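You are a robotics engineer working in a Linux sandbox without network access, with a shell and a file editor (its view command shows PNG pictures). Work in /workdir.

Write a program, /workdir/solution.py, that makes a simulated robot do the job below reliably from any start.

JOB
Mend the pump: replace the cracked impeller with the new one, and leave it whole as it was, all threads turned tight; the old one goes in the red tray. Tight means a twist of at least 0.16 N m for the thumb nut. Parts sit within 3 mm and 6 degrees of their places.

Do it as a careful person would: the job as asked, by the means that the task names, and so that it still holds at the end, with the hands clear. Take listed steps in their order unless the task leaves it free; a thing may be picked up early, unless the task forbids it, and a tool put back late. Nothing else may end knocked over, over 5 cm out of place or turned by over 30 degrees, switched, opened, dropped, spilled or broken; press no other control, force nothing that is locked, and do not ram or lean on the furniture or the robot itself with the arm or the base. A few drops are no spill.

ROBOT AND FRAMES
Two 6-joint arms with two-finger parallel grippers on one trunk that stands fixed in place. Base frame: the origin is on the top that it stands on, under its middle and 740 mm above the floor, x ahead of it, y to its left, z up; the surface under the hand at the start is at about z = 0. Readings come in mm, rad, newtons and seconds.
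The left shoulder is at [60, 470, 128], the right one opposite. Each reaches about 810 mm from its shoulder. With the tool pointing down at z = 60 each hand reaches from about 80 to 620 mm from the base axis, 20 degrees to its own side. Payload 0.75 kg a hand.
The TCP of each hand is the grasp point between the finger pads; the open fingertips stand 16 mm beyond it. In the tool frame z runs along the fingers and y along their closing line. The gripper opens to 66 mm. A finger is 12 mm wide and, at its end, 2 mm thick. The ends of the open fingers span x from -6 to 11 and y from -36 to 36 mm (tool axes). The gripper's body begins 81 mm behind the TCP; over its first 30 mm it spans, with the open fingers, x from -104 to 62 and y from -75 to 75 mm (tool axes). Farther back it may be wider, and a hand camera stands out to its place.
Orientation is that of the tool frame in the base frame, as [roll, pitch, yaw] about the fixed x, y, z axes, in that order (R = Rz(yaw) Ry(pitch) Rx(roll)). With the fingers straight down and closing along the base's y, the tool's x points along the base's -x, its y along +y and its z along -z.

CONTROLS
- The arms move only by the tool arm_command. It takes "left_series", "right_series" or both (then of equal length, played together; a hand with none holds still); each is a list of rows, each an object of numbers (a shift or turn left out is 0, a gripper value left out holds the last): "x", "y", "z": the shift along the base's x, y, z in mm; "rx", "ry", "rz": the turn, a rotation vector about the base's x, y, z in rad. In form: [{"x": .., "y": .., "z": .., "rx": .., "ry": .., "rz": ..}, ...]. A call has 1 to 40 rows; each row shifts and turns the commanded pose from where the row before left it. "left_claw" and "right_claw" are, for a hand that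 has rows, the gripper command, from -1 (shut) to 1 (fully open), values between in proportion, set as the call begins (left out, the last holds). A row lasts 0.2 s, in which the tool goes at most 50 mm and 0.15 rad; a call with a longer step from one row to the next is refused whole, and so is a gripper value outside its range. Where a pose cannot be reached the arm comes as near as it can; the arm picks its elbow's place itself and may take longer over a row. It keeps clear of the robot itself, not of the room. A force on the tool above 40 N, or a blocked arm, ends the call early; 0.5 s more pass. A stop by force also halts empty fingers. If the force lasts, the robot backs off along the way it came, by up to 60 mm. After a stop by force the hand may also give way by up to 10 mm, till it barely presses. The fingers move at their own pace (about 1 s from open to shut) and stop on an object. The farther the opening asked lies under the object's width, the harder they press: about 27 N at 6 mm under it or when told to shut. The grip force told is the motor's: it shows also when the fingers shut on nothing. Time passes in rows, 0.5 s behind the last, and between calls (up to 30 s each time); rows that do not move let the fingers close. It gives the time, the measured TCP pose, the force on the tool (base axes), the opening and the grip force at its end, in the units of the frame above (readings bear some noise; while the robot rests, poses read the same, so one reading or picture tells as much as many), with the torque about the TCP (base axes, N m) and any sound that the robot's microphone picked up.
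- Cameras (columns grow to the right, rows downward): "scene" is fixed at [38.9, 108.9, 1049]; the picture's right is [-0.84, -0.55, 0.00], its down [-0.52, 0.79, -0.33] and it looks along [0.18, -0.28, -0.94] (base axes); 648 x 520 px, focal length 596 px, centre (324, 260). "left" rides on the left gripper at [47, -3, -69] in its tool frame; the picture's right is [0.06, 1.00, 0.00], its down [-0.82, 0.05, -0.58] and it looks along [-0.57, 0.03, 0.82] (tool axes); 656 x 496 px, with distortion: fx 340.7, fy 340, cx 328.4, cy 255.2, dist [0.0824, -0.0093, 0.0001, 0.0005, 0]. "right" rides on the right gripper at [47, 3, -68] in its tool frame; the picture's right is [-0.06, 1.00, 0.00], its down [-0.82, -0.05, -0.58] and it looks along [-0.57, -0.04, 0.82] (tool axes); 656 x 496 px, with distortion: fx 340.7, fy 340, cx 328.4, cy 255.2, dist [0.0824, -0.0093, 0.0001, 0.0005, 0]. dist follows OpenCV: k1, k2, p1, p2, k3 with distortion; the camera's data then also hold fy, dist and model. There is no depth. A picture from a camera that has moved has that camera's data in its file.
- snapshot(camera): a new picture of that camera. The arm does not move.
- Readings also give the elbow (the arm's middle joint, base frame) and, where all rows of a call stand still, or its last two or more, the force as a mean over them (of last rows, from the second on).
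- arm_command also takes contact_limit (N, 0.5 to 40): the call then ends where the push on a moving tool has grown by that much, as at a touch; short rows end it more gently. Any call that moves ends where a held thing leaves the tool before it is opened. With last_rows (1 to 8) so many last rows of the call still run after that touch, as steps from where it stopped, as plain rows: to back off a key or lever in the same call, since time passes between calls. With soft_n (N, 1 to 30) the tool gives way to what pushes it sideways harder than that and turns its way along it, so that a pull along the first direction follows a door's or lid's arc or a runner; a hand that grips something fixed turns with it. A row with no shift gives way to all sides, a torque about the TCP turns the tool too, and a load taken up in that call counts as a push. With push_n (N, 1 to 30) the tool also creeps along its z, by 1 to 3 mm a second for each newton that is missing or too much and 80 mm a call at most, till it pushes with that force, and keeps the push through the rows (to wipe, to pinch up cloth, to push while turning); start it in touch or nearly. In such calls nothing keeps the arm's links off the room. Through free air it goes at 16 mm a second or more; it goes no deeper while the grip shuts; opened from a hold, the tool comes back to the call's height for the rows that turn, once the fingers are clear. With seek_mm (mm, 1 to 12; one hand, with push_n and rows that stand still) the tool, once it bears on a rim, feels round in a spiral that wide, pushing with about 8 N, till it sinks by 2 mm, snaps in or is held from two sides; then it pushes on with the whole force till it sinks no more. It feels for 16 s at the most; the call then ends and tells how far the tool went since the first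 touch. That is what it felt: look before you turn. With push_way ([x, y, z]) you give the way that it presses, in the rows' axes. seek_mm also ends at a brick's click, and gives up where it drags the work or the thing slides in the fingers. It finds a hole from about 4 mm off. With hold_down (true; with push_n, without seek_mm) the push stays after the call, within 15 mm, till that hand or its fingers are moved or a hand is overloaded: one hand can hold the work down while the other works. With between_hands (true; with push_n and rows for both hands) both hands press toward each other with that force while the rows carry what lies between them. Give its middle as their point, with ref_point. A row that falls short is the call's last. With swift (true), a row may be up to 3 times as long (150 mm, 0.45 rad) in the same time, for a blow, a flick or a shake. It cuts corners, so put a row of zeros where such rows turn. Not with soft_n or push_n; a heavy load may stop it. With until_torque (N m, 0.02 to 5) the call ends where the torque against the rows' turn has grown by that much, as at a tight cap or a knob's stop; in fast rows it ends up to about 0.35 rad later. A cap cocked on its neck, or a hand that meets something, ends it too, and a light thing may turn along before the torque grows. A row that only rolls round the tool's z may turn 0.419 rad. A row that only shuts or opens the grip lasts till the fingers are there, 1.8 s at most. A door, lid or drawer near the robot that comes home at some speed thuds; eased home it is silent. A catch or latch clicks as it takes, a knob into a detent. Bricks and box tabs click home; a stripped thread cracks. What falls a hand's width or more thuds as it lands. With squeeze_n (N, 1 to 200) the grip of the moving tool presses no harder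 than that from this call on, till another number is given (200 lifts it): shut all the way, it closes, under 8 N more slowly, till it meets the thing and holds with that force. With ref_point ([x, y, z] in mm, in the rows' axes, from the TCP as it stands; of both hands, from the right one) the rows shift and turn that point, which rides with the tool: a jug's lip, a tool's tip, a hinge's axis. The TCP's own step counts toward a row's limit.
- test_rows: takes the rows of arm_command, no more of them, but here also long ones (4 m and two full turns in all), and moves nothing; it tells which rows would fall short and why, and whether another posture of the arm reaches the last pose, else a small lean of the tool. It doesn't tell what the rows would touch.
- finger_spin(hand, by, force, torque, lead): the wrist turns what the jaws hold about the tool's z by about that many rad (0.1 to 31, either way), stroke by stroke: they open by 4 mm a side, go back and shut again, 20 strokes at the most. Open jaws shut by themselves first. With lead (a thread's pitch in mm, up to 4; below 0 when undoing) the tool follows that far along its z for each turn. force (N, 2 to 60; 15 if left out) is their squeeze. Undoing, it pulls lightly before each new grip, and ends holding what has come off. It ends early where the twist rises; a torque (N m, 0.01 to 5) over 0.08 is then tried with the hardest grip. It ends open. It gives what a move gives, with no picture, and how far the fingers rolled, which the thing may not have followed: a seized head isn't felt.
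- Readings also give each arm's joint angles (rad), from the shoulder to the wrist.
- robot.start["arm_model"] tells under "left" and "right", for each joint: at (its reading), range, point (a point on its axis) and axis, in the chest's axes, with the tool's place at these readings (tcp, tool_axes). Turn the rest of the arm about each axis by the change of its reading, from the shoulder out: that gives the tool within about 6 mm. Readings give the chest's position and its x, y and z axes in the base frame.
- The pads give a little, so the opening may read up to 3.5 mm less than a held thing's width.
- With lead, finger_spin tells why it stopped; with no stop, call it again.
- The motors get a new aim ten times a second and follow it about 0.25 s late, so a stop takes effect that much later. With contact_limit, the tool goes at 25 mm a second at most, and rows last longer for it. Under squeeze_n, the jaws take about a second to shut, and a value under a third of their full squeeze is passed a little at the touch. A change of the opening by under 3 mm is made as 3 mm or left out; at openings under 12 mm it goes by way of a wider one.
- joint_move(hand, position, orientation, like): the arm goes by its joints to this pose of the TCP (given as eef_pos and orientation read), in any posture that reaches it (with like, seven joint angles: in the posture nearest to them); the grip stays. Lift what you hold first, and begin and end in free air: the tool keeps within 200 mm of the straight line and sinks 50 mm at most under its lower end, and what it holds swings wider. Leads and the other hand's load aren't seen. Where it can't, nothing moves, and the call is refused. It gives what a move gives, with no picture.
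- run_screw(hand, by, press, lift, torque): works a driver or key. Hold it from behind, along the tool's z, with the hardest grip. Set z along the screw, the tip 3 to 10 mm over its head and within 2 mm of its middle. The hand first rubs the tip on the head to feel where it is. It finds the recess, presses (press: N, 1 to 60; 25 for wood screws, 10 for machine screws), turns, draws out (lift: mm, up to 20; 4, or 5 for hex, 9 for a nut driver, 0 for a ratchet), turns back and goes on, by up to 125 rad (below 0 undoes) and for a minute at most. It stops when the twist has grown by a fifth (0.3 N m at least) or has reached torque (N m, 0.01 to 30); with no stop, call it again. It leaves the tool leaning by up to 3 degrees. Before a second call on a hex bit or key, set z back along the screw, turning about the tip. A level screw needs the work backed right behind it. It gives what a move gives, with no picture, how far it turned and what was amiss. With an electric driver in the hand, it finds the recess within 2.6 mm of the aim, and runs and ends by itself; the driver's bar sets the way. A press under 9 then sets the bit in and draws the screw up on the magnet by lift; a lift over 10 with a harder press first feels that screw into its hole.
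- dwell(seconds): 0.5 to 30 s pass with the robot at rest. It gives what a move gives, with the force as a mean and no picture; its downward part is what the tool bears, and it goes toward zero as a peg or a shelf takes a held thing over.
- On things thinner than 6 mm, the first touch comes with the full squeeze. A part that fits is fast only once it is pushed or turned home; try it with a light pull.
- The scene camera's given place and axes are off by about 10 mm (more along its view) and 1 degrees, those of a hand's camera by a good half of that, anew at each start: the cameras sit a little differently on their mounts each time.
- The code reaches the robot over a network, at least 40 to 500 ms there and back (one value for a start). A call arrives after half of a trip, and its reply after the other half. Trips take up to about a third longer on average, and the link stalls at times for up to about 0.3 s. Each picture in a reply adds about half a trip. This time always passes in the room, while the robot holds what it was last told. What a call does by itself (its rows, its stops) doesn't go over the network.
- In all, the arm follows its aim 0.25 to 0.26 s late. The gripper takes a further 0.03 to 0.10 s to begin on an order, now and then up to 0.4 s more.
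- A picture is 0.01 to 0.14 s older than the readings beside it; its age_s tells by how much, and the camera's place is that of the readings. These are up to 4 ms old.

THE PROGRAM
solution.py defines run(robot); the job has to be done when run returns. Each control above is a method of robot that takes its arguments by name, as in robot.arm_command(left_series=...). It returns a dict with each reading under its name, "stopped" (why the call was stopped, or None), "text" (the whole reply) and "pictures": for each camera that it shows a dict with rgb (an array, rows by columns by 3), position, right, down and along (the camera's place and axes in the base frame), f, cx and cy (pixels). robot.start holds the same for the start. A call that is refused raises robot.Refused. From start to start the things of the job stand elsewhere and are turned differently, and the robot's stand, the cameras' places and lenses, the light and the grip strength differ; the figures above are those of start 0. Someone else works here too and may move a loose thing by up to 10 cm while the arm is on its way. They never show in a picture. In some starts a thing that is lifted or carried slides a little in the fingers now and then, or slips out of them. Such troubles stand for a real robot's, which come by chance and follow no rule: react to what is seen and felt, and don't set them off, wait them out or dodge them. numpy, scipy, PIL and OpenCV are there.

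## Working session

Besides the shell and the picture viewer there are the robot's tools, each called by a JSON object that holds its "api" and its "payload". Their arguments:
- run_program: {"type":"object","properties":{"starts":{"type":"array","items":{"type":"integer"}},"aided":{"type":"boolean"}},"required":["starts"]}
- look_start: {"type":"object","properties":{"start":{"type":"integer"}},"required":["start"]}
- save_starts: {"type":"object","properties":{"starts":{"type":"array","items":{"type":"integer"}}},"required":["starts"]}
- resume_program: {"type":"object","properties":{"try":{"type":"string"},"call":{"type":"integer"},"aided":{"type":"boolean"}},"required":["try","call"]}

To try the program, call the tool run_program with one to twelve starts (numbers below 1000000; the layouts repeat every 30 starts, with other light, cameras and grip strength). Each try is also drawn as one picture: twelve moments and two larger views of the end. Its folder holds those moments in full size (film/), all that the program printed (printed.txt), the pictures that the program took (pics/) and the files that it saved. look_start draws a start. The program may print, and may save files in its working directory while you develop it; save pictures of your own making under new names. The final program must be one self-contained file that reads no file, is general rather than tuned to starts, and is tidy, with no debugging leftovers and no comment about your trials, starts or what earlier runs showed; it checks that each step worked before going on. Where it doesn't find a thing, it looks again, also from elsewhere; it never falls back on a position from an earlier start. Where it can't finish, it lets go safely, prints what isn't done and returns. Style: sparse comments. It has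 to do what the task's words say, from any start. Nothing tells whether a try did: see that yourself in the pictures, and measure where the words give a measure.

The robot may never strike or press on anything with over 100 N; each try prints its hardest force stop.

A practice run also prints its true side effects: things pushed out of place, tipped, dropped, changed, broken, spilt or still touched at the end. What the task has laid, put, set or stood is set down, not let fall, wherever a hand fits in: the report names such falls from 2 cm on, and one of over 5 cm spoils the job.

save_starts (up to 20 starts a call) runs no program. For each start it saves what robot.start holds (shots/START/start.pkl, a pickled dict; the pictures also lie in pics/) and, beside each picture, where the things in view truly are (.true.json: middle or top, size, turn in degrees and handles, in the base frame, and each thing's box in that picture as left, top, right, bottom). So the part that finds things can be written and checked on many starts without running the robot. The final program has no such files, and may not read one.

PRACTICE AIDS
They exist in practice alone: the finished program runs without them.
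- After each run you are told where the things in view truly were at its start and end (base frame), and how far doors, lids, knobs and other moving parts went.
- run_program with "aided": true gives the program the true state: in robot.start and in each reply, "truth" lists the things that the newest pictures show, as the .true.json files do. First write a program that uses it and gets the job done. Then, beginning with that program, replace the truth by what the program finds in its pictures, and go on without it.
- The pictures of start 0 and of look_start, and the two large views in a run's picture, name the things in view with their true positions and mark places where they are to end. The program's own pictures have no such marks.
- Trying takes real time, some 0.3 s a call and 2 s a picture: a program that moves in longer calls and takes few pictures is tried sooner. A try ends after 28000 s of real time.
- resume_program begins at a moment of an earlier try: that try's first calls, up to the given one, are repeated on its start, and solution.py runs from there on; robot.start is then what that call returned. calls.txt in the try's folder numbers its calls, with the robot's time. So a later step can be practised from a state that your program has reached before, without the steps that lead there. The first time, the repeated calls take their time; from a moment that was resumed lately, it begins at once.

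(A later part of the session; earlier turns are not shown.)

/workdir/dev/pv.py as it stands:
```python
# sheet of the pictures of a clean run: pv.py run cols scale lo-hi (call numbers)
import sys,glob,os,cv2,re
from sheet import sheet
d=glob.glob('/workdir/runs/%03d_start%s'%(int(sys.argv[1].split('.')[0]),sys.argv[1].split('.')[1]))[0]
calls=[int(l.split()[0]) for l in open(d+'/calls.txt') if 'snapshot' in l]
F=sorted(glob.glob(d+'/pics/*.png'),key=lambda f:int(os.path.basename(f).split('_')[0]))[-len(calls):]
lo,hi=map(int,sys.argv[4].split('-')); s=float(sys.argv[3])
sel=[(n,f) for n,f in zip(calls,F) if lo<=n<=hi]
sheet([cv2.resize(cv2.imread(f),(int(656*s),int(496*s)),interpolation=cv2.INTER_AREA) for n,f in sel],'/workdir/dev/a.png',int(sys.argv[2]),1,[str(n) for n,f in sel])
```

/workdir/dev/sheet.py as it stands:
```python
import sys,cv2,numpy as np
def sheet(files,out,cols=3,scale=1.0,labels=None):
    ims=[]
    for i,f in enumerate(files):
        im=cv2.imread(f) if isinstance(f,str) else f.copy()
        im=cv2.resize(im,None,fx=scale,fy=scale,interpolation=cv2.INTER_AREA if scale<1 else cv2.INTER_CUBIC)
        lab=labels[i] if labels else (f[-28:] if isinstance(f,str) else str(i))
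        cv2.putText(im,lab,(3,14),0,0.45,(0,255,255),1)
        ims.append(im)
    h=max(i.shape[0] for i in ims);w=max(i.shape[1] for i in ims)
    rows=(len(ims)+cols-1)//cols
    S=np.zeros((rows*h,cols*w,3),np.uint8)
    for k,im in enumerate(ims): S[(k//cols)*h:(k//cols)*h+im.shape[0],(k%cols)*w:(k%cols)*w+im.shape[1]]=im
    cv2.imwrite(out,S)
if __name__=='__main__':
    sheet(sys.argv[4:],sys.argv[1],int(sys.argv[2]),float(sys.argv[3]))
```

View /workdir/dev/a1.png

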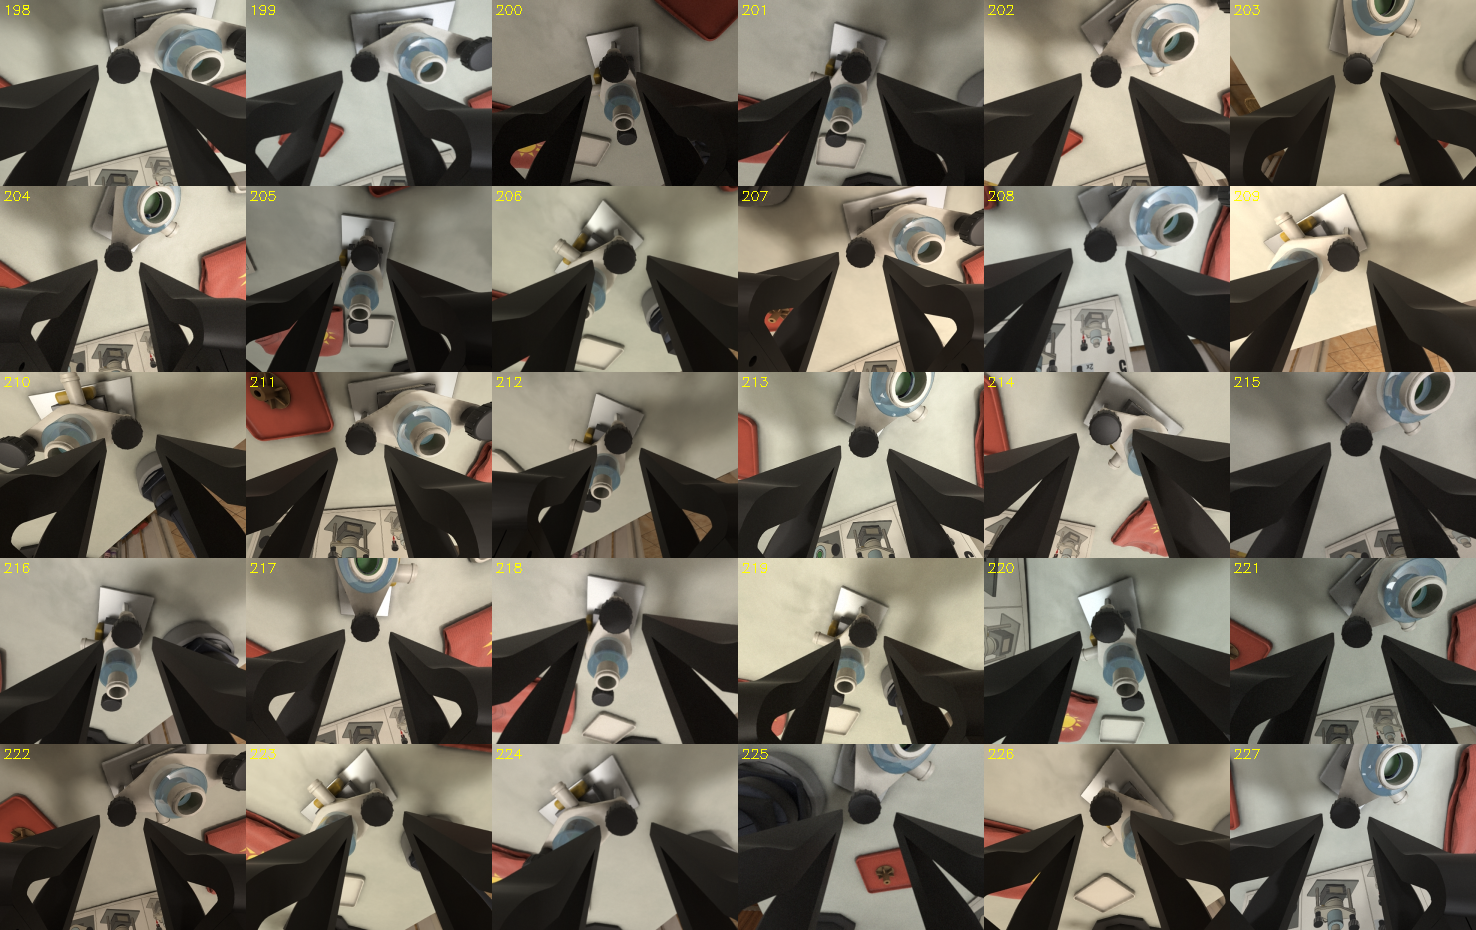

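View /workdir/dev/a2.png

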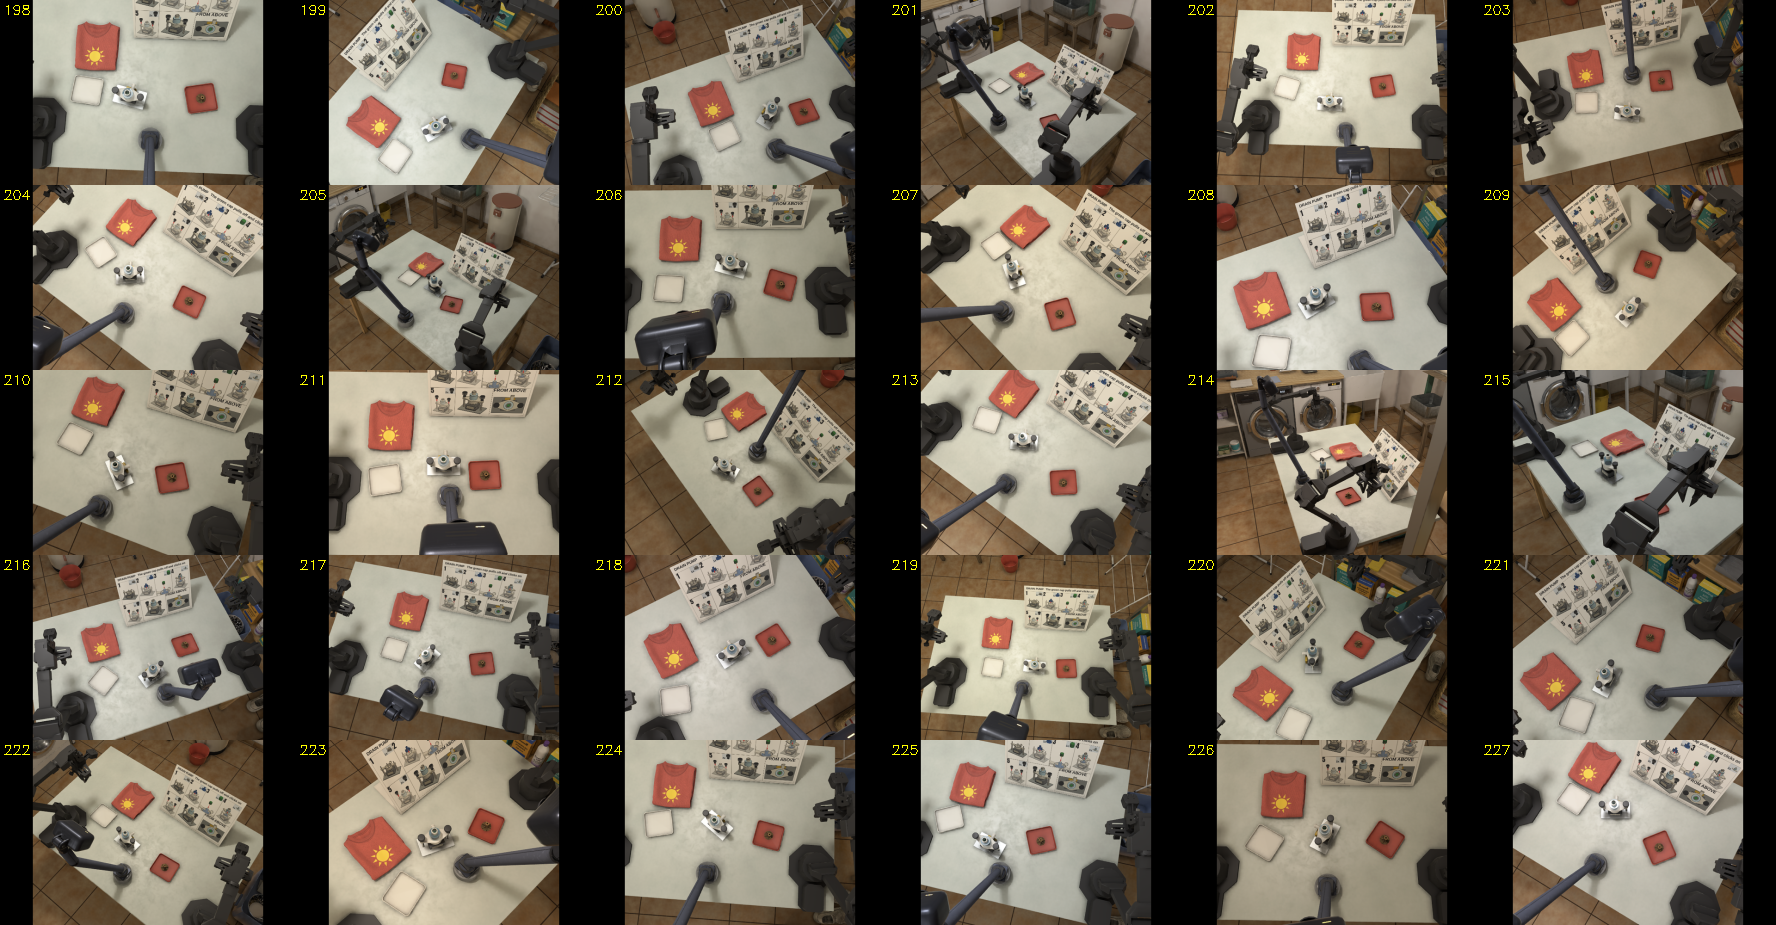

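```bash
cd /workdir/dev; python pv.py 69.217 6 0.37 128-165 2>/dev/null || python pv.py 70.217 6 0.37 128-165; cp a.png a1.png; python pv.py 70.217 6 0.37 296-335; cp a.png a3.png; cat > inm.py <<'E'
import glob,os,cv2,numpy as np
from sheet import sheet
ds=sorted(glob.glob('/workdir/runs/069_start*')+glob.glob('/workdir/runs/07[01]_start*'))
ims=[]
for d in ds:
    F=sorted(glob.glob(d+'/pics/*.png'),key=lambda f:int(os.path.basename(f).split('_')[0]))
    pick=None
    for f in F[len(F)//3:]:
        im=cv2.imread(f)[40:330,180:480]
        h=cv2.cvtColor(cv2.GaussianBlur(im,(0,0),1.5),cv2.COLOR_BGR2HSV).astype(int)
        blue=(abs(h[...,0]-110)<12)&(h[...,1]>130)&(h[...,2]>25)
        green=(abs(h[...,0]-60)<20)&(h[...,1]>90)&(h[...,2]>20)
        if blue.sum()>1200 and green.sum()>500: pick=im
    ims.append(cv2.resize(pick,(240,232)) if pick is not None else np.zeros((232,240,3),np.uint8))
sheet(ims,'a2.png',6,1,[d[-3:] for d in ds])
E
python inm.py; python - <<'E'
import cv2,numpy as np
a,b=cv2.imread('/workdir/dev/a1.png'),cv2.imread('/workdir/dev/a3.png')
cv2.imwrite('/workdir/dev/a1.png',np.vstack([a,b]))
E
```

```text
(no output)
```

View /workdir/dev/a1.png

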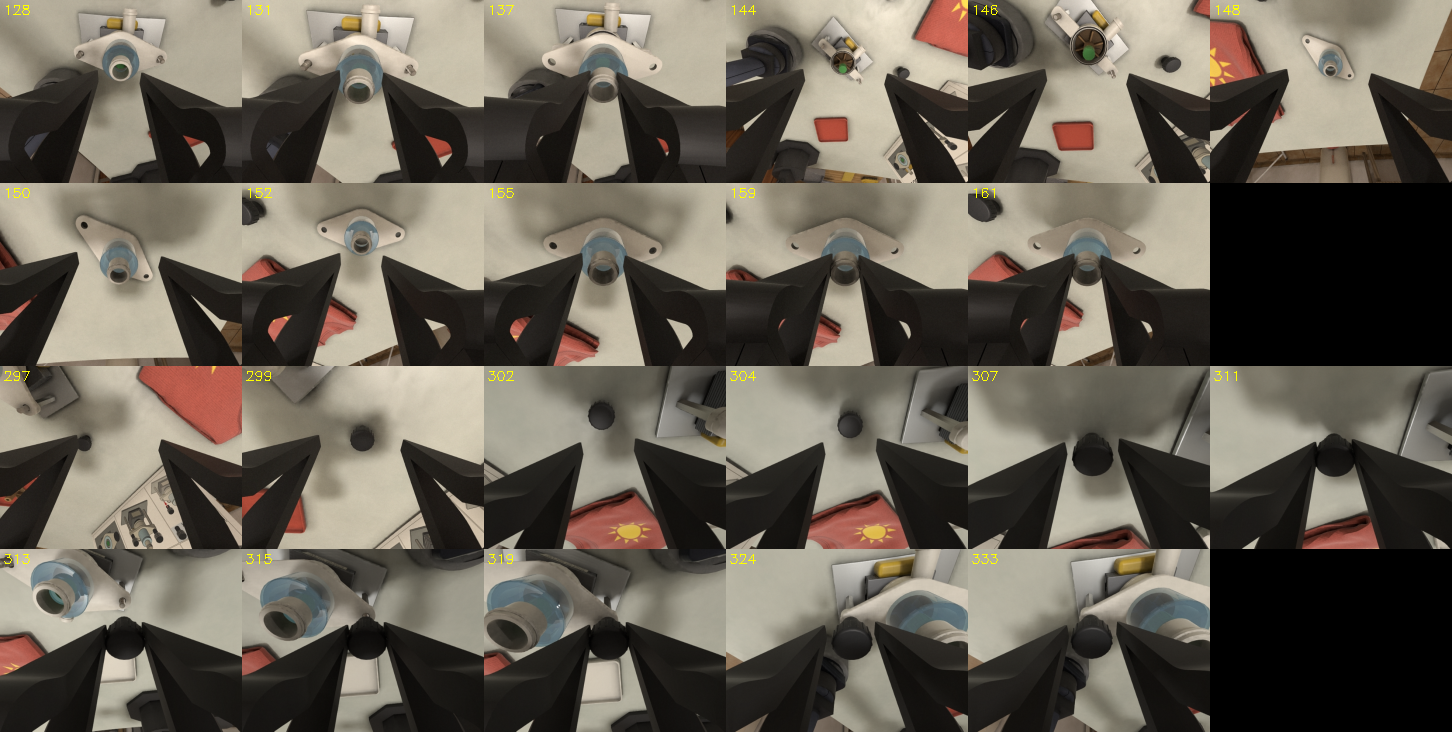

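View /workdir/dev/a2.png

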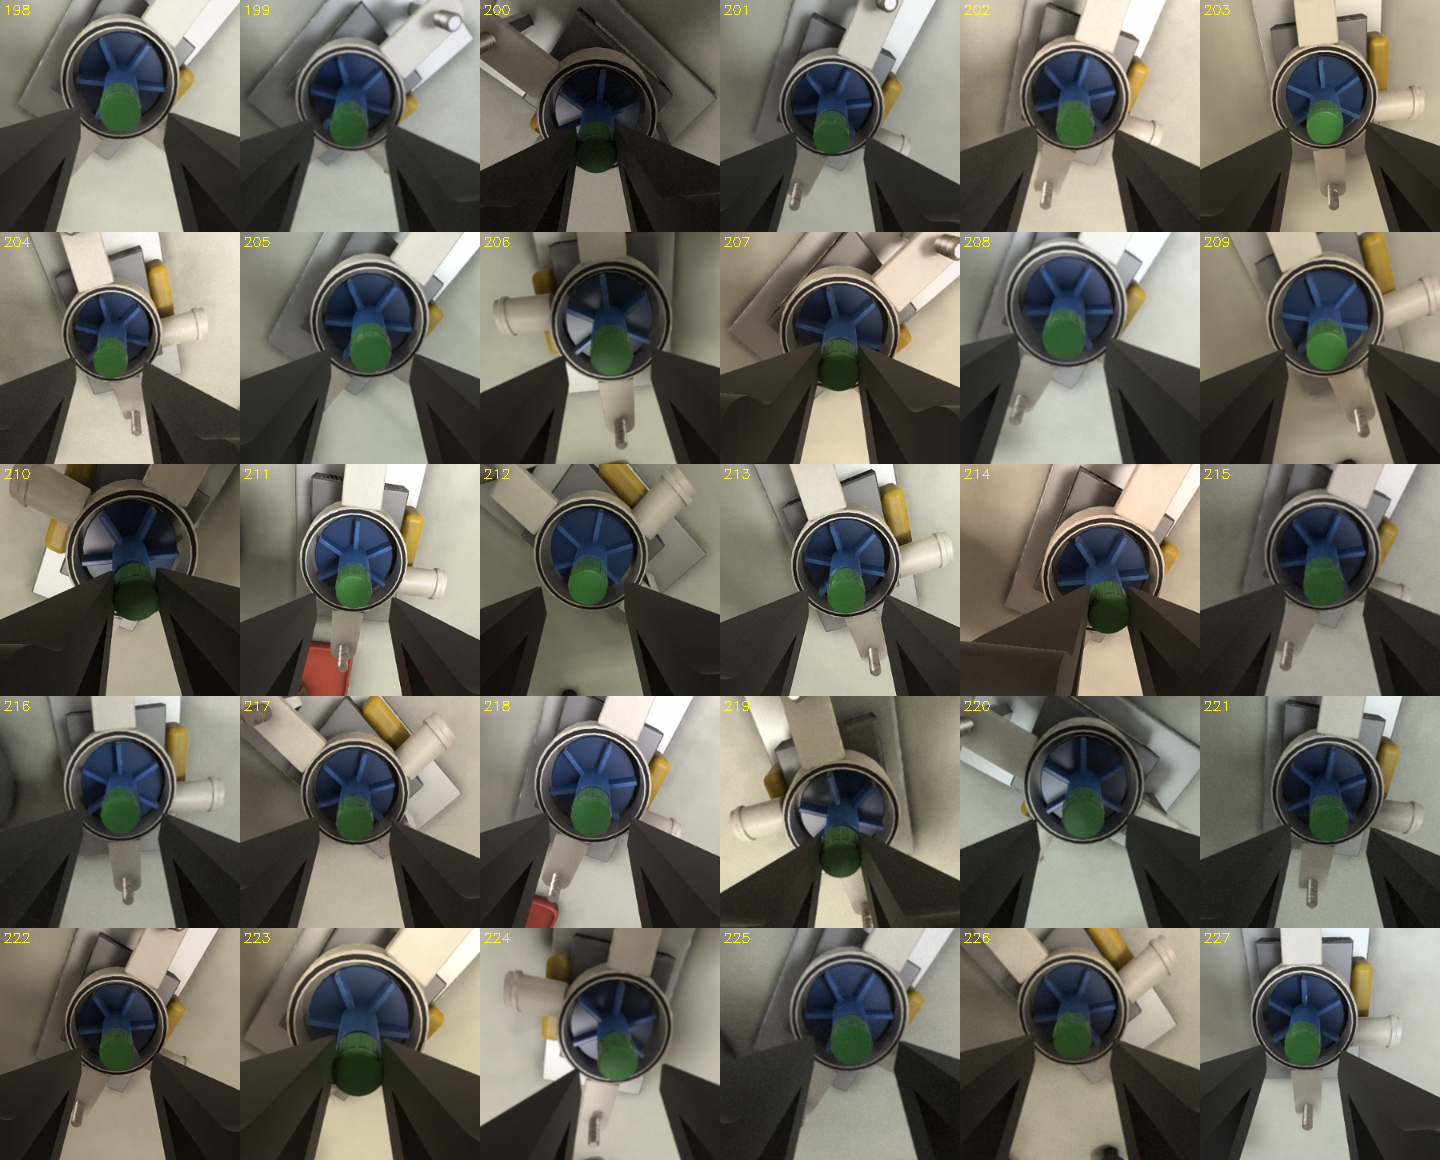

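```bash
cd /workdir; cmp solution.py runs/071_start227/solution.py && cmp solution.py runs/069_start198/solution.py && echo "same as tested"; grep -nE "open\(|truth|pickle|imwrite|np\.load|np\.save" solution.py; cat runs/069_start*/printed.txt runs/07[01]_start*/printed.txt | sort | uniq -c
```

```text
same as tested
      8 Thumb nut tightened with 0.31 N m.
      5 Thumb nut tightened with 0.32 N m.
      6 Thumb nut tightened with 0.33 N m.
      4 Thumb nut tightened with 0.34 N m.
      9 Thumb nut tightened with 0.35 N m.
      6 Thumb nut tightened with 0.36 N m.
      8 Thumb nut tightened with 0.37 N m.
      3 Thumb nut tightened with 0.38 N m.
      3 Thumb nut tightened with 0.39 N m.
      3 Thumb nut tightened with 0.40 N m.
      1 Thumb nut tightened with 0.41 N m.
      2 Thumb nut tightened with 0.42 N m.
      2 Thumb nut tightened with 0.43 N m.
      1 Trouble: the hand does not get round the new impeller.
      4 Trouble: the left arm was stopped.
      1 Trouble: the shaft cap is not where it was.
      1 Trouble: the thumb nut is not where it was.
```

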